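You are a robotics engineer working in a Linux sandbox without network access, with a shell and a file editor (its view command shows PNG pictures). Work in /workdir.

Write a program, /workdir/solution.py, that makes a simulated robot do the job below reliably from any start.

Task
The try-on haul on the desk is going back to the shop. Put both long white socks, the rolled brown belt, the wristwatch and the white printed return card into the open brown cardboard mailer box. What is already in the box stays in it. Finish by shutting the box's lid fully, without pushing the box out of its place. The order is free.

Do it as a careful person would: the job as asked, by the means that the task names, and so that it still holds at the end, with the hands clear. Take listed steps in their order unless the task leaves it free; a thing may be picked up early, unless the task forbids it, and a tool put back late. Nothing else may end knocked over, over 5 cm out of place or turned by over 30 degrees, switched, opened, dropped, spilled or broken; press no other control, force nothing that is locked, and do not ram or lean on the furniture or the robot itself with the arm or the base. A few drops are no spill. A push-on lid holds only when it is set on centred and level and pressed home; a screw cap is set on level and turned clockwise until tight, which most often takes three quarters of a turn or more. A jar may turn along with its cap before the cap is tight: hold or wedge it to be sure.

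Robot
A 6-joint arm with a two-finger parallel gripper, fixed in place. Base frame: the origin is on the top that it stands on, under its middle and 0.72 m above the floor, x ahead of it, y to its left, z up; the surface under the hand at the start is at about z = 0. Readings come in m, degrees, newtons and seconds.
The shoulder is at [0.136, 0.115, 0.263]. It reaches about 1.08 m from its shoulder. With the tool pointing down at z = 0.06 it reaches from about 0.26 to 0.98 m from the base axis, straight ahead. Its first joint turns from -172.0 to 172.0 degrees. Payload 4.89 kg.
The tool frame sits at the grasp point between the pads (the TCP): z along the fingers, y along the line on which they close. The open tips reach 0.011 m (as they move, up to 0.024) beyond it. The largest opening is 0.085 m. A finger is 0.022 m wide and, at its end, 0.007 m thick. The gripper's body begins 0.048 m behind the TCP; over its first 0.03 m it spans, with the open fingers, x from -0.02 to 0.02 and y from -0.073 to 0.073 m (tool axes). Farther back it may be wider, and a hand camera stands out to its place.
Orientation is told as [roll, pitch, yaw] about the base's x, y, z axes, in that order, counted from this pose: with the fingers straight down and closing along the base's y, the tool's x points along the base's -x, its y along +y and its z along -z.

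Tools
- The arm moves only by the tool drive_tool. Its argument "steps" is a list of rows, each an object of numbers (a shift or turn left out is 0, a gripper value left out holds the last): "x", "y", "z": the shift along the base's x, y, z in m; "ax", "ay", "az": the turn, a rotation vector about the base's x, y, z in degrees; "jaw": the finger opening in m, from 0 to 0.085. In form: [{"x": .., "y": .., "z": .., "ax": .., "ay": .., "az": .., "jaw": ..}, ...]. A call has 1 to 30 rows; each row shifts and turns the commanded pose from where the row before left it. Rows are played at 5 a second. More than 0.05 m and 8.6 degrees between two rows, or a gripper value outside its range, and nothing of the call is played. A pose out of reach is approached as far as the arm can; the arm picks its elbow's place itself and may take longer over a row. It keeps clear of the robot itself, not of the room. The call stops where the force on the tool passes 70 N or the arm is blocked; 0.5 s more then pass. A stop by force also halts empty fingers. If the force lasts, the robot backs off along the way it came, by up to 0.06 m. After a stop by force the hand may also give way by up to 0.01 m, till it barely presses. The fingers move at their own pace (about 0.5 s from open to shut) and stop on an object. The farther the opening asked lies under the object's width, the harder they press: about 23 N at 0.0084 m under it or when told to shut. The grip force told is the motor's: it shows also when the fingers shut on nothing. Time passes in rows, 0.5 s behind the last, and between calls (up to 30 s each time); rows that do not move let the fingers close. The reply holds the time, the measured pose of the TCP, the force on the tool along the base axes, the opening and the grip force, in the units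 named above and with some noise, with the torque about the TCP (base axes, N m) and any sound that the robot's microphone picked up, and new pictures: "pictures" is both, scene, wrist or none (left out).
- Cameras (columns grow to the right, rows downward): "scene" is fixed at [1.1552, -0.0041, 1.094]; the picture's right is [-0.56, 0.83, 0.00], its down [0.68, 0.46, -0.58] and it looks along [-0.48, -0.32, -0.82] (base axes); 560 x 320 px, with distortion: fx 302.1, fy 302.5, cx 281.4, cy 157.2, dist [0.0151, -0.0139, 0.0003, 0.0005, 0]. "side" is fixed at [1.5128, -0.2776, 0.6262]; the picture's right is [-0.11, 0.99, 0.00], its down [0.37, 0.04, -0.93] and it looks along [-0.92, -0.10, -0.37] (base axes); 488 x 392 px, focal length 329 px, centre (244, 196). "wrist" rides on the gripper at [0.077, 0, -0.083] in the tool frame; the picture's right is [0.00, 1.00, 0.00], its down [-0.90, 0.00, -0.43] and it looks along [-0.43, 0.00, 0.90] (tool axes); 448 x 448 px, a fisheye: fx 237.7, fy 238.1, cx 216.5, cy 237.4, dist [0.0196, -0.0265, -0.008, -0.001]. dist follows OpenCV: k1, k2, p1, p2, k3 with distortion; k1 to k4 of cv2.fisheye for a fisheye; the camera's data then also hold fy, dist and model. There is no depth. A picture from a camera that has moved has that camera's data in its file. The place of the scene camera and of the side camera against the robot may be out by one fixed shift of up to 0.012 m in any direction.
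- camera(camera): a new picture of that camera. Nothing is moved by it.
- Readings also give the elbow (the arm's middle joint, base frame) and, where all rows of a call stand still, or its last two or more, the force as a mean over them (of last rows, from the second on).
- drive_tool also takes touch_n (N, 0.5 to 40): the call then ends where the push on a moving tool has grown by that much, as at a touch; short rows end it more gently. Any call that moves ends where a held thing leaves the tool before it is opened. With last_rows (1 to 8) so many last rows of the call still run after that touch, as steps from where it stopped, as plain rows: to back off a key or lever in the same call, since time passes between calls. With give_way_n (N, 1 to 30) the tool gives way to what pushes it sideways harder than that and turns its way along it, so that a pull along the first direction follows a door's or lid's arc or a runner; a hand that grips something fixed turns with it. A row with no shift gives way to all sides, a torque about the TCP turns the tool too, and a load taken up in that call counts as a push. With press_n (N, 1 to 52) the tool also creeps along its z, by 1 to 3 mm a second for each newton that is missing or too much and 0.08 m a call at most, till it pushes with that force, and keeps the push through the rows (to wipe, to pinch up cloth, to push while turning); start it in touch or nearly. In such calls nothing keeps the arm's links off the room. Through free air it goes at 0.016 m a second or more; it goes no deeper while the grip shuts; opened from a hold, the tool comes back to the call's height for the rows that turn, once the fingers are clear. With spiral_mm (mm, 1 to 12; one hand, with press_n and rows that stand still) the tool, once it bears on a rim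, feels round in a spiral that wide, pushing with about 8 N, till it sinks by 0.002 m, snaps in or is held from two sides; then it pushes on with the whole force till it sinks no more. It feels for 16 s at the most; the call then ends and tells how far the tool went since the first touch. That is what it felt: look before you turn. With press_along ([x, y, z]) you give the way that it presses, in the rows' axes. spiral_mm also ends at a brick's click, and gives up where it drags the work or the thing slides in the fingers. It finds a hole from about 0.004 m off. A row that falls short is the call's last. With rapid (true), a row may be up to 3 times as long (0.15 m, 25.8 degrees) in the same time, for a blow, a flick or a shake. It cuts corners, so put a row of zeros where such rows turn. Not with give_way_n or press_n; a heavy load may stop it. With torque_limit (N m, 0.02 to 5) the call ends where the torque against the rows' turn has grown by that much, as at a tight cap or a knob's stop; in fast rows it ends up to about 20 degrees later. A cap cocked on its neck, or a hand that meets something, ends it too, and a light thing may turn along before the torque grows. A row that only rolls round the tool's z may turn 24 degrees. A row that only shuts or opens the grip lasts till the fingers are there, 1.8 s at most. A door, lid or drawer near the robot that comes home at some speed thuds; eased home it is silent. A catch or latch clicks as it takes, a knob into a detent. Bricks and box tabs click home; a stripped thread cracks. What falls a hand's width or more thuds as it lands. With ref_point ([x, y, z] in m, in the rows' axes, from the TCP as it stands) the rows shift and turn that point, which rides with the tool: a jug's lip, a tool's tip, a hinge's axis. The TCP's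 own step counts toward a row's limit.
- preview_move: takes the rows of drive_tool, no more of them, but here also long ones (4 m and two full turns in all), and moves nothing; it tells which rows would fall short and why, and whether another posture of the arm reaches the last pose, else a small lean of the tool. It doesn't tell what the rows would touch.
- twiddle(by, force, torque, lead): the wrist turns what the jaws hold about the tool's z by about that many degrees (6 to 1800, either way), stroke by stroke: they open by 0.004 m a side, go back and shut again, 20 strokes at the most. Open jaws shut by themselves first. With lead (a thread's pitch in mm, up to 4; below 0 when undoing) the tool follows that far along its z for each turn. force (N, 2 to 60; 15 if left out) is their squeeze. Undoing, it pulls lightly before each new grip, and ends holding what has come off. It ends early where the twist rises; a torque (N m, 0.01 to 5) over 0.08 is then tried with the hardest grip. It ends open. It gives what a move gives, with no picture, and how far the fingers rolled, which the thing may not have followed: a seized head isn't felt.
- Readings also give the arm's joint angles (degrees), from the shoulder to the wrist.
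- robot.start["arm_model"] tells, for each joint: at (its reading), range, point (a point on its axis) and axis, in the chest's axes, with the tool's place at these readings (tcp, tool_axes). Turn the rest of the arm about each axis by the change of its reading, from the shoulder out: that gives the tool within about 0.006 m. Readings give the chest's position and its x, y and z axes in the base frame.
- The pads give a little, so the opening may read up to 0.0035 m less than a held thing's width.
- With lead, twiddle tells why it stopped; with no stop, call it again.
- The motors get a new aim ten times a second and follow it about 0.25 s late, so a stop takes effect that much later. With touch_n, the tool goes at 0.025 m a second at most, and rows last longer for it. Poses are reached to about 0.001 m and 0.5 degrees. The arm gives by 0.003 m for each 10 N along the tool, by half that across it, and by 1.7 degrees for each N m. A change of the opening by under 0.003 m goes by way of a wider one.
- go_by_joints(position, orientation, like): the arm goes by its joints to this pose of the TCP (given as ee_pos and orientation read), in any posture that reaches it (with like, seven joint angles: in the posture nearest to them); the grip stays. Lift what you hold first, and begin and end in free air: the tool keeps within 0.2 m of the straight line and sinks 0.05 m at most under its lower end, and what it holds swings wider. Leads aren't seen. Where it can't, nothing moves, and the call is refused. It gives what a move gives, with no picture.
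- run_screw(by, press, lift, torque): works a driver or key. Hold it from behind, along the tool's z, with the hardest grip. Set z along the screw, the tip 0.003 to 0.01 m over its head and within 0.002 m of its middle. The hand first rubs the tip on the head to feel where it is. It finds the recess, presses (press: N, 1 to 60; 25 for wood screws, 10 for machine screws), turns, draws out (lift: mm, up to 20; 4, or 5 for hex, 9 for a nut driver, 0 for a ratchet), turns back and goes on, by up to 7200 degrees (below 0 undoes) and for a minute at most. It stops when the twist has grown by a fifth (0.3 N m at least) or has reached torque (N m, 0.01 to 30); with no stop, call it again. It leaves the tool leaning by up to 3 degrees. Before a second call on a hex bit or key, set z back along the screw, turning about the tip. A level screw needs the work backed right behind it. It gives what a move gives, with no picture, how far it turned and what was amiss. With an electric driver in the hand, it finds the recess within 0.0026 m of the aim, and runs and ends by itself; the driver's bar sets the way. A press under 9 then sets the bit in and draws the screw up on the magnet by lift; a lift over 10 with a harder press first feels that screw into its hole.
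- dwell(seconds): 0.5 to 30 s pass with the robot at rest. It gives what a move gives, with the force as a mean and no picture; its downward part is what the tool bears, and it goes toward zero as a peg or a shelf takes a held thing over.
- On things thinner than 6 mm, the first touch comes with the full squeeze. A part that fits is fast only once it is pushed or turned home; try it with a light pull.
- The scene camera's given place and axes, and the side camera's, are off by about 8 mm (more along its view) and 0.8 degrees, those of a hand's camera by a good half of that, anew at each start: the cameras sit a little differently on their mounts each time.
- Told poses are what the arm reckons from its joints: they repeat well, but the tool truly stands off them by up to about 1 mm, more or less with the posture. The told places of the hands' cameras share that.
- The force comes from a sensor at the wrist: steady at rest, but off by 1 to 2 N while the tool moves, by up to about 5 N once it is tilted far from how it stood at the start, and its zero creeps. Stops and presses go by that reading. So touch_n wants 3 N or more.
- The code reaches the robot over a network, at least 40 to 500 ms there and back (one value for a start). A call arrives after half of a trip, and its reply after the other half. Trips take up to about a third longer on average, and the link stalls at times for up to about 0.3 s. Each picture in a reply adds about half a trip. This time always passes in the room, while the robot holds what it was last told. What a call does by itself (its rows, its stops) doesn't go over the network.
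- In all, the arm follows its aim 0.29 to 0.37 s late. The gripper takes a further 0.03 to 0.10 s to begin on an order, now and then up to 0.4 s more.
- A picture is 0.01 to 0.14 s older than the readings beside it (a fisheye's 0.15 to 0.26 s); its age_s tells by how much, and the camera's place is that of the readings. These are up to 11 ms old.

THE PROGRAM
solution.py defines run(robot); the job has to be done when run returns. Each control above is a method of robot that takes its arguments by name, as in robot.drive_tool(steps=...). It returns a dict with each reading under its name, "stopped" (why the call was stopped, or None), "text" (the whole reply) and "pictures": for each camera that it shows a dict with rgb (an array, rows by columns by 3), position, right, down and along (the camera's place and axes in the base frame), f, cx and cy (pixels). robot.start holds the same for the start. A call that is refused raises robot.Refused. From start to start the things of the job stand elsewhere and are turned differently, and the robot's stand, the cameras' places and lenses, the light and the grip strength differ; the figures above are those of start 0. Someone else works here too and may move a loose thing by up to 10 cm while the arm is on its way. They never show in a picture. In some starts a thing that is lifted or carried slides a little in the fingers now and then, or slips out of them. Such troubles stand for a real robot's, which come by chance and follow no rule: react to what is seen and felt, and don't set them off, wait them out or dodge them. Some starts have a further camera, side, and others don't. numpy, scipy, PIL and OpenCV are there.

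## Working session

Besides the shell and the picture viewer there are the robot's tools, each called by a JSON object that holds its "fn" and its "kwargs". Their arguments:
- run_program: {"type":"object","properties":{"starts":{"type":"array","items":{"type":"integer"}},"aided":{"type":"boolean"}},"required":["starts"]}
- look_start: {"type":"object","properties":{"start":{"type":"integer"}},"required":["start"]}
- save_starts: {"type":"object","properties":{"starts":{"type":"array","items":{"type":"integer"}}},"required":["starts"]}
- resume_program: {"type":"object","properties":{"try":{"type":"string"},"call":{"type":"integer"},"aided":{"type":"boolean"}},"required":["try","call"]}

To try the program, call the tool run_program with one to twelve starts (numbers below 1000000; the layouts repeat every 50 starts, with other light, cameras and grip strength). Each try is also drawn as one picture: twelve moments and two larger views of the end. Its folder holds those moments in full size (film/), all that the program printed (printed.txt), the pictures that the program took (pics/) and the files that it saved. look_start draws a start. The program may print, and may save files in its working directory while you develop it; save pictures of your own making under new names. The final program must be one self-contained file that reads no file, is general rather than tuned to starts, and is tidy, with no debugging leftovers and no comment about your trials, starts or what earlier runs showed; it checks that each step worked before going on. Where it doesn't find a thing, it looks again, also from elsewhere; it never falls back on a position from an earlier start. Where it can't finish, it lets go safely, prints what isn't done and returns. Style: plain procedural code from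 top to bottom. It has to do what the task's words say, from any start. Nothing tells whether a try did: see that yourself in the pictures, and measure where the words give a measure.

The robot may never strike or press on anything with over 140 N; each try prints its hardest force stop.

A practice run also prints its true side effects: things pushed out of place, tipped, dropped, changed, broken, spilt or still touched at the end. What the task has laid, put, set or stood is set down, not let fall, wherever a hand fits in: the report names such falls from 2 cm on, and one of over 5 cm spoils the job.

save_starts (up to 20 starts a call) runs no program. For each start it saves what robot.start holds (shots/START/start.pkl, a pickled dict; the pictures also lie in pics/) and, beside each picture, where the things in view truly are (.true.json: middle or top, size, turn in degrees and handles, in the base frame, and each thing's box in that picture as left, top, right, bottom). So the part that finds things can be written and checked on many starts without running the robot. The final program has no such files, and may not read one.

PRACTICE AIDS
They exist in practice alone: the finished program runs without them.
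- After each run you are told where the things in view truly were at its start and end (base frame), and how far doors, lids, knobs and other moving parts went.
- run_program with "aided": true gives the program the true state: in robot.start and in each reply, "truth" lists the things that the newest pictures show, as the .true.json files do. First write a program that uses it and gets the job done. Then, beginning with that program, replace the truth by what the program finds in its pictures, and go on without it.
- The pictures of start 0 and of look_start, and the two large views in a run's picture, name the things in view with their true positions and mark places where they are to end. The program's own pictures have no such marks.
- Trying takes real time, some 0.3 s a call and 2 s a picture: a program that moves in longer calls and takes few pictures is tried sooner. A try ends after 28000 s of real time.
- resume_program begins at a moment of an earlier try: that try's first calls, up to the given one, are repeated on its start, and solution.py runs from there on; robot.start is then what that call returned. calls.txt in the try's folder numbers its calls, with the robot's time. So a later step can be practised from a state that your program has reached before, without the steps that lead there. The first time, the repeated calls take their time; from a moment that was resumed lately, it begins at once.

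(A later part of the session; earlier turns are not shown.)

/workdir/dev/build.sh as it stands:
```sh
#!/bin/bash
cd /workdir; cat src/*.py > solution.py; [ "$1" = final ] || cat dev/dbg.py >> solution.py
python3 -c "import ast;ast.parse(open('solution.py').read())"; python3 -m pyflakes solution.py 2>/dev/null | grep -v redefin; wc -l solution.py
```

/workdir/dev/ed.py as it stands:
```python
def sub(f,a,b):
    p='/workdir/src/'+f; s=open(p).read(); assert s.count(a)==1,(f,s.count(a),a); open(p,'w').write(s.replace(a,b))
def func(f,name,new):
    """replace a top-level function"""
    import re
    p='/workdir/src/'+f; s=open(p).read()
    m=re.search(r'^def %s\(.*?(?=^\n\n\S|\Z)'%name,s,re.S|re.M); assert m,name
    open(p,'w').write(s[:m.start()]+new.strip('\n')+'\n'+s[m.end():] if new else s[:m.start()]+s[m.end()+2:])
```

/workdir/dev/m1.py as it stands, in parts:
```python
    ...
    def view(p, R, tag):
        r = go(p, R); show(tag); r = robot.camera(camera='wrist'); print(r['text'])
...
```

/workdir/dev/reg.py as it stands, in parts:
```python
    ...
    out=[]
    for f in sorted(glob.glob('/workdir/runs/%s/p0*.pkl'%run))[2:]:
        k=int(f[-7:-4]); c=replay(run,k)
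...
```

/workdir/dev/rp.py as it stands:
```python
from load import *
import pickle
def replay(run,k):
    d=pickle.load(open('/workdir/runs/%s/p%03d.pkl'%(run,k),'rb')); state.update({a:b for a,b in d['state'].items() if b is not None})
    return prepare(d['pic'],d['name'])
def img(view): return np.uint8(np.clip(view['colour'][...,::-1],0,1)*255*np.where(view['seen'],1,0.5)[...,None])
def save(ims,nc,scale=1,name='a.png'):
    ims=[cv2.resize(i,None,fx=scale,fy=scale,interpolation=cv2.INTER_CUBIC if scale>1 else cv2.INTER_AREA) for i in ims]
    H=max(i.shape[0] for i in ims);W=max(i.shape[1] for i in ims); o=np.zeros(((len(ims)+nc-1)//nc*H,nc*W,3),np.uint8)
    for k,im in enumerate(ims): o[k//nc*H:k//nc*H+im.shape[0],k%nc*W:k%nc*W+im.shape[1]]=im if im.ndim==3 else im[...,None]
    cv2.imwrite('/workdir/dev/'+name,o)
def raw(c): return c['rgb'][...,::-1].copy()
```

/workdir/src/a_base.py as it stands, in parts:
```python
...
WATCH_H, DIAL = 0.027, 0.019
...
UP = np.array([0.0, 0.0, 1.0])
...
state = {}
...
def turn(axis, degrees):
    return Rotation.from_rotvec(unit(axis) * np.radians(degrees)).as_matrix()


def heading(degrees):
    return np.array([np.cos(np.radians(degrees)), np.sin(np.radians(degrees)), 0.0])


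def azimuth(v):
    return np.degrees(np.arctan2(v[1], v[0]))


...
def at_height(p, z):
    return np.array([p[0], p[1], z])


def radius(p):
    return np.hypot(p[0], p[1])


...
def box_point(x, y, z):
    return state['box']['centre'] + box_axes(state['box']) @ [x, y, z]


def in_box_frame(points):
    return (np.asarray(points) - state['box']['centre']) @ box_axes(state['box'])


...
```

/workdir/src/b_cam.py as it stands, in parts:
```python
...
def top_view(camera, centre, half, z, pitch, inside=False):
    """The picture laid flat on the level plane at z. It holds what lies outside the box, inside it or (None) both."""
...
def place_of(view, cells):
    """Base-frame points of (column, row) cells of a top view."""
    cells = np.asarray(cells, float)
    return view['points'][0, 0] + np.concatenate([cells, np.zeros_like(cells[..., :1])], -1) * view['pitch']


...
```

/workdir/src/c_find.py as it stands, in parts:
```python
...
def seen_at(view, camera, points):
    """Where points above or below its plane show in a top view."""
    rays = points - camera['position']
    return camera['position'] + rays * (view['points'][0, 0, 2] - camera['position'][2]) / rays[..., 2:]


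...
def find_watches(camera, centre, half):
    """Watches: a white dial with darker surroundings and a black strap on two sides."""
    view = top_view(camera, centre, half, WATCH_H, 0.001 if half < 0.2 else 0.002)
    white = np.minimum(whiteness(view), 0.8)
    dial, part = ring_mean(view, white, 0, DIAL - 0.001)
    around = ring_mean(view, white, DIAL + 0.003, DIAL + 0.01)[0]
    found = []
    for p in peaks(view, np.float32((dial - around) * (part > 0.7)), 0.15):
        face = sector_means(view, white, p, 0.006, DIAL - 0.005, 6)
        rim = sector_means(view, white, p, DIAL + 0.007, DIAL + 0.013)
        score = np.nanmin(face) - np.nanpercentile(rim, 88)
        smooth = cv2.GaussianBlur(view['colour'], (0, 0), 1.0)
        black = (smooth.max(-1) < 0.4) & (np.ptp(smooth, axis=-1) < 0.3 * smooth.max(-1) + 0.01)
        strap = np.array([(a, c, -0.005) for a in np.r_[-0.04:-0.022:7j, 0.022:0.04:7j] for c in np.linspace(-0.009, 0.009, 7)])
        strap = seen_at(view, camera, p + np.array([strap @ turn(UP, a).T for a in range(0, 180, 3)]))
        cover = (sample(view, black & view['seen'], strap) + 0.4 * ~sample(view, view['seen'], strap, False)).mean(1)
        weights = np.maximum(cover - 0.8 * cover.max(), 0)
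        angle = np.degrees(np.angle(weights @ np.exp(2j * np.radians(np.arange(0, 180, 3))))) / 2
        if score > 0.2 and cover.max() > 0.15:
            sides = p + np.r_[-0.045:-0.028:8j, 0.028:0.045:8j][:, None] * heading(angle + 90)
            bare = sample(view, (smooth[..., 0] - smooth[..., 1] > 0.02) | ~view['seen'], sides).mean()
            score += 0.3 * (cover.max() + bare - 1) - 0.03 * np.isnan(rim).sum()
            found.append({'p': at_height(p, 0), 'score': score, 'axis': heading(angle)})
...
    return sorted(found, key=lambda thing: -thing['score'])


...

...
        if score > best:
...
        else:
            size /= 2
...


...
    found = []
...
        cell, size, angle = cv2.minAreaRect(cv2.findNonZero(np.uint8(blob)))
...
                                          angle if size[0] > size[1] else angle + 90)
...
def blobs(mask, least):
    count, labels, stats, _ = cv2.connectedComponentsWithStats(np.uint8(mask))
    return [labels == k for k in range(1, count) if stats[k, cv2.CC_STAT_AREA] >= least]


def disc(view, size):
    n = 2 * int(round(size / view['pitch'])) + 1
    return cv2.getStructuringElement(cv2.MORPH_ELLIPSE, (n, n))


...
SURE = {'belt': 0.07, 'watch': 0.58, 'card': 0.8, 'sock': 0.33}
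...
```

```bash
cd /workdir/dev && cat > t.py <<'E'
from ed import *
sub('c_find.py','''            found.append({'p': at_height(p, 0), 'score': score, 'axis': heading(angle)})
    return sorted(found, key=lambda thing: -thing['score'])
''','''            found.append({'p': at_height(p, 0), 'score': score, 'axis': heading(angle)})
    found += [turned for turned in find_turned_watches(camera, view)
              if all(radius(turned['p'] - watch['p']) > 0.03 or watch['score'] < 0.7 * SURE['watch'] for watch in found)]
    return sorted(found, key=lambda thing: -thing['score'])


def fit_shape(camera, view, mask, parts, p, angle):
    """Shift and turn a shape of convex parts till its outline matches the mask best: overlap, place and angle."""
    def overlap(p, angle):
        shape = np.zeros(mask.shape, np.uint8)
        for part in parts:
            cells = (seen_at(view, camera, p + part @ turn(UP, angle).T) - view['points'][0, 0])[:, :2] / view['pitch']
            cv2.fillConvexPoly(shape, cv2.convexHull(np.int32(cells * 8)), 1, shift=3)
        shape = (shape > 0) & view['seen']
        return (shape & mask).sum() / (shape | mask).sum()

    best, size = overlap(p, angle), 0.008
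    while size >= 0.001:
        choices = [(p + size * heading(a), angle) for a in range(0, 360, 60)] + [(p, angle + s * 1500 * size) for s in (1, -1)]
        score, k = max((overlap(*choice), k) for k, choice in enumerate(choices))
        if score > best:
            best, (p, angle) = score, choices[k]
        else:
            size /= 2
    return best, p, angle


def find_turned_watches(camera, view):
    """Watches that lie on their dial: a grey bar of strap with the steel case showing under it."""
    r, g, b = cv2.split(cv2.GaussianBlur(view['colour'], (0, 0), 0.001 / view['pitch']))
    grey = view['seen'] & (r - g < 0.1 * r + 0.006) & (np.abs(g - b) < 0.16 * g + 0.008)
    strap = np.array([(x * s, y, z) for x, z in ((0.036, 0.005), (0.043, 0.016), (0.037, WATCH_H))
                      for s in (1, -1) for y in (-0.0105, 0.0105)])
    case = np.array([DIAL * heading(a) + z * UP for a in range(0, 360, 30) for z in (0.002, 0.009)])
    found = []
    for blob in blobs(cv2.morphologyEx(np.uint8(grey), cv2.MORPH_OPEN, disc(view, 0.004)), 0.0012 / view['pitch'] ** 2):
        cell, size, angle = cv2.minAreaRect(cv2.findNonZero(np.uint8(blob)))
        if 0.06 < max(size) * view['pitch'] < 0.12 and 0.08 < np.median(g[blob]) < 0.55:
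            overlap, p, angle = fit_shape(camera, view, blob, (strap, case), at_height(place_of(view, cell), 0),
                                          angle if size[0] > size[1] else angle + 90)
            around = (cv2.dilate(np.uint8(blob), disc(view, 0.012)) > 0) & ~blob & view['seen']
            wood = (r - g > 0.1 * r)[around].mean()
            found.append({'p': p, 'score': 2 * overlap + wood - 1.9, 'axis': heading(angle)})
    return found
''')
E
python3 t.py; cat load.py; ./build.sh; cat > t.py <<'E'
from rp import *
import glob,sys
for run in sys.argv[1:]:
    out=[]
    for f in sorted(glob.glob('/workdir/runs/%s/p0*.pkl'%run))[2:]:
        k=int(f[-7:-4]); c=replay(run,k)
        if 'model' not in c or state['R'][2,2]>-0.7 or state['width']<0.08: continue
        z=state['p'][2]
        aim=state['p']-state['R'][:,2]*z/state['R'][2,2]
        v=top_view(c,aim,0.17,WATCH_H,0.001) if z<0.2 else top_view(c,at_height(c['position']+0.3*c['along'],0),0.6,WATCH_H,0.002)
        out+=['%d@%.2f(%.3f,%.3f,%d)=%.2f'%(k,z,*in_box_frame(t['p'])[:2],azimuth(t['axis'])%180,t['score']) for t in find_turned_watches(c,v) if t['score']>0.2]
    print(run,' '.join(out))
E
python3 t.py 016_start4 016_start8 016_start12 016_start14 016_start11 015_start1 015_start3
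```

```text
import sys; sys.path.insert(0,'/workdir/dev')
import glob
for f in sorted(glob.glob('/workdir/src/[a-y]_*.py')): exec(compile(open(f).read(),f,'exec'))
from pics import *
np.set_printoptions(precision=3,suppress=True,linewidth=200)
def setup(i,truebox=True):
    st=startof(i); state.clear()
    state.update(model=st['arm_model'],chest=np.array(st['chest position']),gains={},white={})
    note(st); T=truths(i); b=T['mailer box'][0]
    state['box']={'centre':np.array(b['centre'])*[1,1,0],'front':wrap(b['yaw']-90),'lid':112.0}
    return st,T
def usepic(f,width=0.085):
    c=loadpic(f)
    # tool axes from camera axes
    A=np.column_stack([c['right'],c['down'],c['along']])
    Bt=np.column_stack([[0,1,0],unit([-0.9026,0,-0.4305]),unit([-0.4305,0,0.9026])])
    R=A@Bt.T; R=Rotation.from_matrix(R).as_matrix()
    p=c['position']-R@[0.077,0,-0.083]
    j=arm_joints(p,R)
    state.update(p=p,R=R,width=width)
    if j is not None: state['joints']=j
    return prepare(c,'wrist')
def ringc(t): return np.array(t['centre'])-0.019*heading(t['yaw'])
1459 solution.py
016_start4 3@0.38(-0.334,0.303,14)=0.50 4@0.26(-0.308,-0.259,137)=0.85 4@0.26(0.325,0.193,124)=0.63 5@0.28(-0.330,0.289,18)=0.56 7@0.26(-0.304,-0.260,135)=0.83 7@0.26(0.323,0.195,121)=0.64 10@0.26(-0.306,-0.259,137)=0.82 10@0.26(0.332,0.197,127)=0.63 11@0.28(-0.330,0.291,17)=0.57 13@0.26(-0.305,-0.259,135)=0.82 13@0.26(0.327,0.194,128)=0.66 14@0.28(-0.484,-0.444,160)=0.39 14@0.28(0.332,0.220,43)=0.95 16@0.26(-0.303,-0.257,144)=0.81 16@0.26(0.330,0.194,131)=0.61 20@0.06(-0.343,0.287,1)=0.56 21@0.06(-0.318,0.281,14)=0.48 22@0.26(-0.306,-0.258,142)=0.87 22@0.26(0.328,0.194,130)=0.65 26@0.26(-0.304,-0.257,144)=0.86 26@0.26(0.331,0.194,137)=0.64 27@0.18(-0.036,0.219,88)=0.87 31@0.29(-0.357,0.701,26)=0.32 32@0.30(-0.037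,0.212,96)=0.69 34@0.29(-0.532,-0.277,64)=0.53 34@0.29(-0.317,0.549,41)=0.40 35@0.29(-0.040,0.213,91)=0.81 37@0.30(-0.361,0.853,162)=0.30 39@0.31(-0.355,0.790,59)=0.25 42@0.31(-0.029,0.225,71)=0.73 42@0.31(-0.371,0.729,1)=0.35 42@0.31(-0.326,0.783,40)=0.32 46@0.26(-0.304,-0.257,151)=0.84 46@0.26(0.328,0.194,126)=0.64 51@0.06(-0.547,0.532,39)=0.43 52@0.26(-0.306,-0.258,141)=0.85 52@0.26(0.329,0.201,109)=0.59 56@0.30(-0.038,0.212,92)=0.68 56@0.30(-0.058,0.881,23)=0.22 58@0.29(-1.047,0.202,136)=0.52 58@0.29(-0.540,-0.289,108)=0.81 58@0.29(-0.610,0.493,129)=0.94 58@0.29(-0.315,0.540,50)=0.25 59@0.29(-0.040,0.213,91)=0.78 61@0.30(-0.382,0.762,165)=0.28 61@0.30(-0.358,0.854,158)=0.29 62@0.38(-0.345,-0.476,22)=0.31
016_start8 4@0.26(-0.303,-0.256,135)=0.83 4@0.26(0.322,0.202,113)=0.57 5@0.28(-0.515,-0.285,4)=0.20 5@0.28(-0.401,-0.265,117)=0.40 7@0.26(-0.302,-0.260,135)=0.85 7@0.26(0.331,0.198,137)=0.59 10@0.26(-0.303,-0.257,150)=0.83 10@0.26(0.329,0.197,134)=0.64 11@0.28(-0.399,-0.274,111)=0.30 13@0.26(-0.302,-0.257,148)=0.84 13@0.26(0.318,0.202,108)=0.59 15@0.26(-0.301,-0.259,153)=0.80 15@0.26(0.325,0.196,130)=0.64 19@0.26(-0.301,-0.259,143)=0.80 19@0.26(0.328,0.197,128)=0.62 23@0.26(-0.299,-0.258,142)=0.85 23@0.26(0.330,0.197,132)=0.61 24@0.29(-0.342,0.458,8)=0.63 25@0.18(-0.341,0.461,14)=0.47 26@0.05(-0.385,0.534,69)=0.75 28@0.26(-0.301,-0.257,147)=0.84 28@0.26(0.325,0.198,131)=0.65 29@0.18(-0.162,0.303,167)=0.84 31@0.29(-0.159,0.293,167)=0.73 32@0.30(-0.166,0.301,172)=0.85 34@0.29(-0.530,-0.284,65)=0.56 34@0.29(-0.306,0.544,24)=0.72 35@0.29(0.411,-0.326,111)=0.90 37@0.30(-0.163,0.300,174)=0.73 37@0.30(0.057,0.541,41)=0.38 39@0.31(-0.156,0.290,165)=0.68 42@0.06(-0.219,0.527,46)=0.33 44@0.31(-0.158,0.292,167)=0.71 45@0.06(-0.240,0.528,39)=0.38 48@0.31(-0.158,0.294,168)=0.50 52@0.31(-0.159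,0.294,167)=0.70 56@0.31(-0.159,0.293,167)=0.72 57@0.18(-0.160,0.303,175)=0.80 58@0.18(-0.676,0.409,157)=0.71 59@0.31(-0.158,0.290,164)=0.66 60@0.18(-0.160,0.303,175)=0.79 61@0.18(-0.677,0.410,155)=0.71 62@0.31(-0.157,0.292,167)=0.68 63@0.18(-0.161,0.303,174)=0.81 64@0.18(-0.676,0.409,157)=0.72 65@0.31(-0.622,0.526,44)=0.55 65@0.31(-0.158,0.294,167)=0.71 66@0.29(-0.159,0.294,166)=0.74 67@0.30(-0.166,0.300,168)=0.89 67@0.30(-0.011,0.395,139)=0.28 70@0.29(-0.307,0.542,21)=0.54 71@0.29(0.409,-0.330,126)=0.89 73@0.30(-0.163,0.300,171)=0.74 73@0.30(0.072,0.545,34)=0.23 75@0.29(-0.158,0.293,169)=0.76 76@0.18(-0.676,0.411,158)=0.67 77@0.31(-0.158,0.293,167)=0.70 78@0.18(-0.160,0.303,175)=0.82 79@0.18(-0.676,0.409,157)=0.73 80@0.31(-0.157,0.293,164)=0.67 81@0.18(-0.160,0.303,175)=0.80 82@0.18(-0.676,0.409,157)=0.74 83@0.31(-0.158,0.294,164)=0.66 84@0.18(-0.160,0.303,176)=0.82 85@0.18(-0.676,0.410,158)=0.73 86@0.31(-0.157,0.292,164)=0.67 87@0.18(-0.161,0.303,175)=0.82 88@0.18(-0.676,0.410,158)=0.75 89@0.31(-0.157,0.292,167)=0.69 90@0.18(-0.160,0.303,175)=0.79 91@0.18(-0.678,0.412,156)=0.69 92@0.31(-0.618,0.533,64)=0.59 92@0.31(-0.158,0.291,167)=0.54 93@0.18(-0.159,0.303,176)=0.81 94@0.18(-0.676,0.410,158)=0.74 95@0.31(-0.156,0.292,163)=0.68 96@0.18(-0.160,0.303,174)=0.81 97@0.18(-0.678,0.412,156)=0.71 98@0.31(-0.157,0.293,167)=0.68
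016_start12 5@0.28(-0.526,-0.286,63)=0.21 5@0.28(-0.410,0.441,84)=0.50 11@0.28(-0.409,0.441,86)=0.49 14@0.28(-0.529,-0.286,52)=0.23 25@0.18(-0.400,0.436,83)=0.76 27@0.05(-0.399,0.435,81)=0.34 29@0.18(-0.219,0.312,25)=0.69 32@0.30(-0.246,-0.434,30)=0.82 32@0.30(-0.216,0.314,28)=0.77 33@0.30(-0.220,0.309,26)=0.83 36@0.27(0.319,-0.300,3)=0.61 38@0.30(-0.217,0.311,26)=0.79 38@0.30(-0.047,0.539,39)=0.50 38@0.30(0.053,0.545,44)=0.34 40@0.32(-0.256,-0.434,57)=0.79 40@0.32(-0.216,0.315,26)=0.78 43@0.06(-0.165,0.528,42)=0.34 44@0.25(-0.298,-0.256,145)=0.69 46@0.32(-0.257,-0.431,56)=0.75 46@0.32(-0.733,0.083,135)=0.65 48@0.06(-0.201,0.333,141)=0.85 52@0.30(-0.230,-0.438,11)=0.80 52@0.30(-0.204,0.340,137)=0.77 53@0.30(-0.207,0.340,136)=0.40 57@0.29(-0.101,0.919,133)=0.46 58@0.30(-0.205,0.335,144)=0.75 59@0.38(-0.453,0.090,54)=0.44 59@0.38(-0.216,0.334,138)=0.63 61@0.38(-0.212,0.339,134)=0.65
016_start14 4@0.26(-0.300,-0.247,144)=0.84 4@0.26(0.325,0.201,134)=0.56 5@0.28(-0.530,-0.284,65)=0.26 5@0.28(-0.398,-0.268,105)=0.21 5@0.28(-0.463,0.392,109)=0.60 7@0.26(-0.300,-0.248,144)=0.86 7@0.26(0.322,0.199,125)=0.53 8@0.15(-0.309,-0.239,1)=0.60 9@0.26(-0.300,-0.249,147)=0.83 9@0.26(0.325,0.199,133)=0.58 10@0.28(-0.543,-0.402,71)=0.23 10@0.28(-0.529,-0.283,75)=0.24 10@0.28(-0.463,0.391,107)=0.61 12@0.26(-0.301,-0.251,144)=0.83 12@0.26(0.322,0.200,121)=0.58 14@0.26(-0.301,-0.252,139)=0.79 14@0.26(0.318,0.200,121)=0.56 18@0.26(-0.301,-0.252,136)=0.79 18@0.26(0.321,0.202,111)=0.55 20@0.26(-0.301,-0.250,142)=0.82 20@0.26(0.320,0.201,117)=0.55 24@0.26(-0.297,-0.249,148)=0.84 24@0.26(0.322,0.203,111)=0.53 28@0.26(-0.299,-0.249,150)=0.82 28@0.26(0.325,0.202,113)=0.51 32@0.26(-0.300,-0.249,148)=0.86 32@0.26(0.326,0.198,127)=0.55 36@0.26(-0.300,-0.249,144)=0.82 36@0.26(0.326,0.199,132)=0.57 40@0.26(-0.302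,-0.250,145)=0.78 40@0.26(0.320,0.200,118)=0.52 44@0.26(-0.299,-0.247,150)=0.83 44@0.26(0.328,0.200,132)=0.57 45@0.29(-0.459,0.383,106)=0.62 46@0.18(-0.459,0.383,105)=0.64 47@0.05(-0.681,0.409,127)=0.92 48@0.05(-0.461,0.381,107)=0.59 49@0.26(-0.297,-0.248,147)=0.82 49@0.26(0.320,0.199,112)=0.50 50@0.18(-0.372,0.294,49)=0.55 51@0.18(-0.370,0.292,51)=0.85 52@0.29(-0.370,0.287,49)=0.73 55@0.29(-1.048,0.193,140)=0.48 55@0.29(-0.530,-0.281,63)=0.52 55@0.29(-0.373,0.286,56)=0.53 55@0.29(-0.316,0.542,157)=0.53 56@0.29(0.395,-0.304,115)=0.91 57@0.27(-0.369,0.290,56)=0.72 58@0.30(-0.376,0.295,53)=0.71 58@0.30(0.044,0.550,22)=0.40 60@0.31(-0.370,0.288,51)=0.63 61@0.18(-0.373,0.295,49)=0.91 63@0.31(-0.370,0.287,50)=0.61 64@0.18(-0.374,0.295,50)=0.90 66@0.31(-0.369,0.287,49)=0.63 67@0.18(-0.374,0.295,49)=0.91 69@0.31(-0.370,0.288,50)=0.66 70@0.18(-0.373,0.295,49)=0.93 72@0.31(-0.368,0.287,51)=0.64 73@0.18(-0.374,0.295,50)=0.91 75@0.31(-0.368,0.288,51)=0.67 76@0.18(-0.373,0.295,50)=0.90 78@0.31(-0.370,0.287,51)=0.65 79@0.18(-0.373,0.295,49)=0.93 81@0.31(-0.370,0.287,48)=0.62 85@0.26(-0.299,-0.248,150)=0.82 85@0.26(0.319,0.201,115)=0.55 87@0.26(-0.300,-0.252,144)=0.85 87@0.26(0.323,0.199,126)=0.56 91@0.26(-0.300,-0.252,147)=0.83 91@0.26(0.323,0.199,129)=0.56 92@0.29(-0.371,0.288,49)=0.68 95@0.29(-1.050,0.193,137)=0.57 95@0.29(-0.372,0.289,63)=0.50 95@0.29(-0.324,0.535,19)=0.39 96@0.29(0.395,-0.303,117)=0.89 97@0.27(-0.368,0.291,52)=0.70 98@0.30(-0.378,0.295,49)=0.73
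016_start11 5@0.28(-0.435,0.367,73)=0.54 5@0.28(-0.275,0.535,49)=0.21 7@0.25(-0.295,-0.248,135)=0.69 9@0.25(-0.298,-0.248,141)=0.68 10@0.28(-0.435,0.368,72)=0.55 10@0.28(-0.082,0.564,59)=0.20 12@0.25(-0.295,-0.248,139)=0.65 13@0.28(-0.531,-0.271,56)=0.23 15@0.25(-0.296,-0.247,142)=0.69 17@0.06(-0.215,0.541,67)=0.59 17@0.06(-0.098,0.535,55)=0.33 17@0.06(-0.090,0.630,28)=0.22 19@0.25(-0.293,-0.249,135)=0.68 24@0.18(-0.431,0.375,69)=0.70 25@0.05(-0.435,0.374,72)=0.58 27@0.05(-0.429,0.378,76)=0.64 28@0.05(-0.447,0.366,79)=0.53 29@0.05(-0.430,0.379,80)=0.54 30@0.05(-0.448,0.361,88)=0.46 30@0.05(-0.514,0.521,48)=0.70 30@0.05(-0.350,0.529,27)=0.67 31@0.25(-0.295,-0.249,138)=0.63 32@0.18(-0.287,0.219,69)=0.67 33@0.05(-0.283,0.230,91)=0.47 34@0.05(-0.304,0.211,80)=0.50 37@0.32(-0.732,0.103,146)=0.71 41@0.25(-0.294,-0.246,137)=0.63 46@0.30(-0.265,-0.415,13)=0.78 46@0.30(-0.186,0.539,45)=0.39 48@0.32(-0.272,-0.423,32)=0.66 48@0.32(-0.730,0.101,134)=0.77 48@0.32(-0.143,0.552,129)=0.23 51@0.06(-0.378,0.544,34)=0.42 52@0.06(-0.377,0.545,27)=0.48 54@0.06(-0.379,0.543,29)=0.39 57@0.32(-0.273,-0.421,30)=0.64 57@0.32(-0.733,0.103,140)=0.74 58@0.25(-0.294,-0.248,133)=0.67 60@0.18(-0.803,0.469,177)=0.76 61@0.32(-0.273,-0.419,35)=0.60 61@0.32(-0.733,0.104,146)=0.73 61@0.32(-0.173,0.549,28)=0.25 64@0.18(-0.801,0.466,172)=0.78 65@0.32(-0.731,0.100,134)=0.79 65@0.32(-0.176,0.544,36)=0.31 68@0.18(-0.800,0.464,171)=0.76 69@0.32(-0.730,0.100,137)=0.63 70@0.25(-0.295,-0.247,138)=0.74 72@0.18(-0.802,0.467,174)=0.76 73@0.32(-0.273,-0.418,27)=0.66 73@0.32(-0.731,0.103,134)=0.72 76@0.18(-0.802,0.466,174)=0.77 77@0.32(-0.270,-0.418,26)=0.73 77@0.32(-0.732,0.101,139)=0.76 81@0.30(-0.264,-0.414,5)=0.73 82@0.18(-0.798,0.461,168)=0.81 83@0.32(-0.267,-0.421,11)=0.69 83@0.32(-0.732,0.100,131)=0.70 83@0.32(-0.160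,0.543,18)=0.31 85@0.18(-0.802,0.468,174)=0.76 86@0.32(-0.273,-0.420,24)=0.68 86@0.32(-0.731,0.102,137)=0.75 88@0.18(-0.802,0.469,175)=0.78 89@0.32(-0.272,-0.420,33)=0.78 89@0.32(-0.730,0.101,128)=0.62 91@0.18(-0.802,0.466,172)=0.77 92@0.32(-0.732,0.101,137)=0.69 94@0.18(-0.801,0.467,174)=0.78 95@0.32(-0.268,-0.423,8)=0.67 95@0.32(-0.731,0.101,134)=0.70 97@0.18(-0.802,0.467,172)=0.77 98@0.32(-0.270,-0.420,10)=0.70 98@0.32(-0.732,0.105,149)=0.62
015_start1 3@0.38(-0.259,0.403,78)=0.39 5@0.28(-0.534,-0.275,114)=0.24 5@0.28(-0.258,0.380,78)=0.40 7@0.25(-0.294,-0.253,2)=0.74 8@0.28(-0.533,-0.275,116)=0.26 8@0.28(-0.257,0.380,79)=0.41 10@0.25(-0.294,-0.252,2)=0.78 11@0.18(-0.202,0.531,90)=0.32 11@0.18(-0.236,0.378,78)=0.52 15@0.18(-0.231,0.378,67)=0.49 17@0.06(-0.263,0.388,62)=0.60 18@0.25(-0.294,-0.252,2)=0.76 19@0.18(-0.261,0.382,81)=0.75 20@0.05(-0.269,0.368,79)=0.47 22@0.25(-0.296,-0.253,4)=0.72 23@0.18(-0.519,-0.289,22)=0.58 24@0.32(-0.732,0.095,173)=0.65 24@0.32(-0.176,0.900,110)=0.24 28@0.25(-0.295,-0.253,2)=0.76 29@0.38(-0.114,0.611,78)=0.25 31@0.38(-0.175,0.620,69)=0.45
015_start3 3@0.38(-0.304,0.317,63)=0.43 4@0.25(-0.281,-0.262,135)=0.68 5@0.28(-0.531,-0.291,74)=0.24 8@0.28(-0.529,-0.288,79)=0.23 11@0.30(-0.244,-0.425,171)=0.88 20@0.05(-0.237,0.283,63)=0.59 21@0.05(-0.247,0.525,42)=0.93 24@0.32(-0.257,-0.423,7)=0.72 24@0.32(-0.287,0.544,90)=0.48 24@0.32(-0.382,0.702,45)=0.33 27@0.06(-0.388,0.602,22)=0.42 28@0.25(-0.296,-0.251,143)=0.67
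```

```bash
cd /workdir/dev && cat > t2.py <<'E'
from ed import *
sub('c_find.py','''        shape = (shape > 0) & view['seen']
        return (shape & mask).sum() / (shape | mask).sum()
''','''        shown = (shape > 0) & view['seen']
        return (shown & mask).sum() / ((shown | mask).sum() + 0.3 * (shape.sum() - shown.sum()))
''')
sub('c_find.py','''            around = (cv2.dilate(np.uint8(blob), disc(view, 0.012)) > 0) & ~blob & view['seen']
            wood = (r - g > 0.1 * r)[around].mean()
            found.append({'p': p, 'score': 2 * overlap + wood - 1.9, 'axis': heading(angle)})
''','''            around = (cv2.dilate(np.uint8(blob), disc(view, 0.012)) > 0) & ~blob
            wood = np.where(view['seen'], r - g > 0.1 * r, 0.5)[around].mean()
            if any(radius(p - place) < 0.25 for place in state['slips']):
                found.append({'p': p, 'score': 2 * overlap + wood - 1.9, 'axis': heading(angle)})
''')
E
python3 t2.py; cat > t.py <<'E'
from rp import *
import glob,sys,collections
for run in sys.argv[1:]:
    out=collections.defaultdict(list)
    for f in sorted(glob.glob('/workdir/runs/%s/p0*.pkl'%run))[2:62]:
        k=int(f[-7:-4]); c=replay(run,k)
        if 'model' not in c or state['R'][2,2]>-0.7 or state['width']<0.08: continue
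        state['slips']=[box_point(-0.4,0.35,0),box_point(-0.15,0.3,0),box_point(0,0.2,0)]
        z=state['p'][2]
        aim=state['p']-state['R'][:,2]*z/state['R'][2,2]
        v=top_view(c,aim,0.17,WATCH_H,0.001) if z<0.2 else top_view(c,at_height(c['position']+0.3*c['along'],0),0.6,WATCH_H,0.002)
        for t in find_turned_watches(c,v):
            if t['score']>0.42: out[tuple(np.round(in_box_frame(t['p'])[:2]*20)/20)].append('%d:%.2f'%(k,t['score']))
    print(run,'; '.join('(%.2f,%.2f) %s'%(*a,' '.join(b[:7])) for a,b in out.items()))
E
python3 t.py 016_start4 016_start8 016_start12 016_start14 016_start11 015_start1 015_start3
```

```text
016_start4 (-0.35,0.30) 3:0.50 5:0.56 11:0.57 20:0.56; (-0.05,0.20) 27:0.59 32:0.49 35:0.53 56:0.52 59:0.51
016_start8 (-0.35,0.45) 24:0.63 25:0.47; (-0.15,0.30) 29:0.84 31:0.73 32:0.85 37:0.73 39:0.68 44:0.71 48:0.50
016_start12 (-0.40,0.45) 25:0.76; (-0.20,0.30) 29:0.69 32:0.77 33:0.83 38:0.79 40:0.78; (-0.20,0.35) 48:0.75 52:0.77 58:0.75 59:0.63 61:0.65
016_start14 (-0.45,0.40) 5:0.51 10:0.52 45:0.62 46:0.64 48:0.59; (-0.35,0.30) 50:0.55 51:0.85 52:0.73 55:0.53 57:0.72 60:0.63 61:0.91; (-0.40,0.30) 58:0.71
016_start11 (-0.45,0.35) 5:0.54 10:0.55 24:0.70 25:0.58 28:0.53 30:0.46; (-0.45,0.40) 27:0.64 29:0.54; (-0.30,0.20) 32:0.67 34:0.50; (-0.30,0.25) 33:0.47
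015_start1 (-0.25,0.40) 11:0.52 15:0.49 17:0.60 19:0.75; (-0.25,0.35) 20:0.47
015_start3 (-0.30,0.30) 3:0.43; (-0.25,0.30) 20:0.59; (-0.25,0.55) 21:0.67; (-0.30,0.55) 24:0.48
```

```bash
cd /workdir && cat runs/016_start13/printed.txt; tail -12 runs/016_start13/log.txt | cut -c1-210; cat runs/016_start4/printed.txt | uniq -c; grep -n -B3 -A3 'let_go' runs/016_start4/log.txt | grep -A6 -B6 'card' | sed -n 1,30p | cut -c1-170
```

```text
the sock: dropped at [-0.23 -0.03  0.35]
the sock: dropped at [-0.22  0.02  0.38]
the belt: dropped at [0.04 0.23 0.17]
while letting go: the arm fell short of its aim
stopped: stopped in row 4: the held thing left the tool; the commanded pose is now the measured one
not done: the belt is still outside
not done: the watch is still outside
not done: the card is still outside
not done: the lid is not shut
  pic 17 wrist white 207
    belt [(array([-0.02 ,  0.281]), 0.163, 15)]
#82 179.4 [0.039 0.27  0.074] tilt 8 F [-0.2, 0.1, 0.1] w 0.0364 ['take:973', 'pack_rigid:1002'] 
#83 182.3 [0.046 0.272 0.029] tilt 8 F [0.1, 0.2, 0.2] w 0.0364 ['take:974', 'pack_rigid:1002'] 
#84 184.8 [0.046 0.272 0.029] tilt 8 F [0.2, 0.1, 0.0] w 0.004 ['close_fingers:864', 'take:975'] 
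#85 186.5 [0.046 0.253 0.079] tilt 8 F [-0.2, 0.3, -2.0] w 0.004 ['carry_to_wall:988', 'pack_rigid:1003'] 
#86 188.4 [0.037 0.228 0.17 ] tilt 8 F [-0.1, 0.5, -1.8] w 0.004 ['travel:283', 'pack_rigid:1005'] 
#87 189.9 [0.037 0.228 0.171] tilt 8 F [-0.2, 0.4, -0.4] w 0.0288 ['travel:283', 'pack_rigid:1005'] 
#88 192.3 [0.051 0.268 0.108] tilt 9 F [6.1, 3.0, 44.5] w 0.0348 ['travel:283', 'let_go:1309'] 
#89 193.7 [0.042 0.253 0.122] tilt 8 F [0.7, 0.2, 1.1] w 0.0293 ['travel:283', 'view_of:740'] stopped in row 4: the held thing left the tool; the commanded pose is now the measured one
#90 195.1 [0.043 0.257 0.12 ] tilt 8 F [0.0, 0.2, -0.2] w 0.054 ['set_fingers:235', 'let_go:1311'] 
#91 196.4 [0.042 0.258 0.171] tilt 8 F [-0.1, 0.3, -1.0] w 0.054 ['let_go:1312', 'run:1368'] 
      1 the sock: dropped at [-0.32 -0.08  0.36]
      1 the sock: dropped at [-0.25 -0.02  0.39]
      1 the belt: it is no longer where it was
      1 the belt: dropped at [-0.14  0.18  0.17]
      1 the watch: dropped at [-0.15  0.18  0.19]
      1 the card: the place is out of reach
      1 the card: dropped at [-0.34  0.31  0.23]
      1 the lid: stopped in row 6: the force on the tool passed its limit at 91 N (the readings are from after the stop); the commanded pose is now the measured one
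      1 not done: the watch is nowhere to be seen
      1 not done: the lid is not shut
156:#128 311.5 [-0.335  0.291  0.025] tilt 0 F [0.1, -0.3, -0.2] w 0.0851 ['set_fingers:235', 'let_go:1311'] 
157:#129 313.6 [-0.336  0.291  0.17 ] tilt 0 F [0.4, 0.1, -1.0] w 0.0851 ['let_go:1312', 'pack:1341'] 
158-#130 317.2 [-0.02  -0.     0.259] tilt 0 F [1.2, -0.2, -0.8] w 0.0851 ['travel:283', 'view_of:740'] 
159-#131 318.4 [-0.02 -0.    0.26] tilt 0 F [0.9, -0.3, -0.8] w 0.0851 ['look:388', 'view_of:741'] 
160-  pic 26 wrist white 260
--
224-#178 414.1 [-0.343  0.133  0.024] tilt 0 F [1.9, -2.4, 7.6] w 0.0326 ['slide_card:1152', 'pack_card:1197'] 
225-#179 415.4 [-0.344  0.136  0.024] tilt 0 F [2.9, -1.6, 6.9] w 0.0326 ['slide_card:1152', 'pack_card:1197'] 
226-#180 417.3 [-0.345  0.138  0.034] tilt 0 F [1.1, -0.2, -0.8] w 0.0352 ['slide_card:1153', 'pack_card:1197'] 
227:#181 419.2 [-0.345  0.138  0.034] tilt 0 F [0.8, -0.1, -0.8] w 0.0599 ['set_fingers:235', 'let_go:1311'] 
228:#182 421.5 [-0.345  0.137  0.17 ] tilt 0 F [1.3, -0.2, -0.6] w 0.0599 ['let_go:1312', 'pack:1341'] 
229-#183 428.4 [-0.344  0.138  0.18 ] tilt 0 F [0.7, -0.5, -0.6] w 0.0851 ['travel:283', 'view_of:740'] 
230-#184 429.6 [-0.344  0.138  0.18 ] tilt 0 F [0.8, -0.7, -0.6] w 0.0851 ['look:388', 'view_of:741'] 
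231-  pic 41 wrist white 260
--
263-#210 489.6 [-0.354  0.519  0.098] tilt 88 F [2.5, 0.2, -3.9] w 0.0015 ['pack_card:1226', 'pack:1337'] 
264-#211 494.2 [-0.343  0.313  0.231] tilt 38 F [0.4, 0.1, 0.4] w 0.0015 ['travel:283', 'pack_card:1228'] 
265-#212 495.9 [-0.343  0.313  0.231] tilt 38 F [0.8, 0.2, -0.3] w 0.0263 ['travel:283', 'pack_card:1228'] 
266:#213 500.6 [-0.354  0.57   0.059] tilt 88 F [2.2, 0.2, -4.3] w 0.0263 ['travel:283', 'let_go:1309'] 
267:#214 504.8 [-0.353  0.639 -0.001] tilt 88 F [2.8, 0.1, -3.4] w 0.0403 ['let_go:1310', 'pack:1341'] 
268:#215 506.5 [-0.354  0.64  -0.001] tilt 88 F [3.0, -0.2, -3.9] w 0.0655 ['set_fingers:235', 'let_go:1311'] 
269:#216 508.7 [-0.353  0.639  0.171] tilt 88 F [2.4, 0.3, -4.2] w 0.0655 ['let_go:1312', 'pack:1341'] 
270-#217 515.6 [-0.02  0.    0.26] tilt 0 F [1.3, 0.3, -0.7] w 0.0851 ['travel:283', 'view_of:740'] 
271-#218 516.8 [-0.02  0.    0.26] tilt 0 F [1.1, 0.2, -0.5] w 0.0851 ['look:388', 'view_of:741'] 
```

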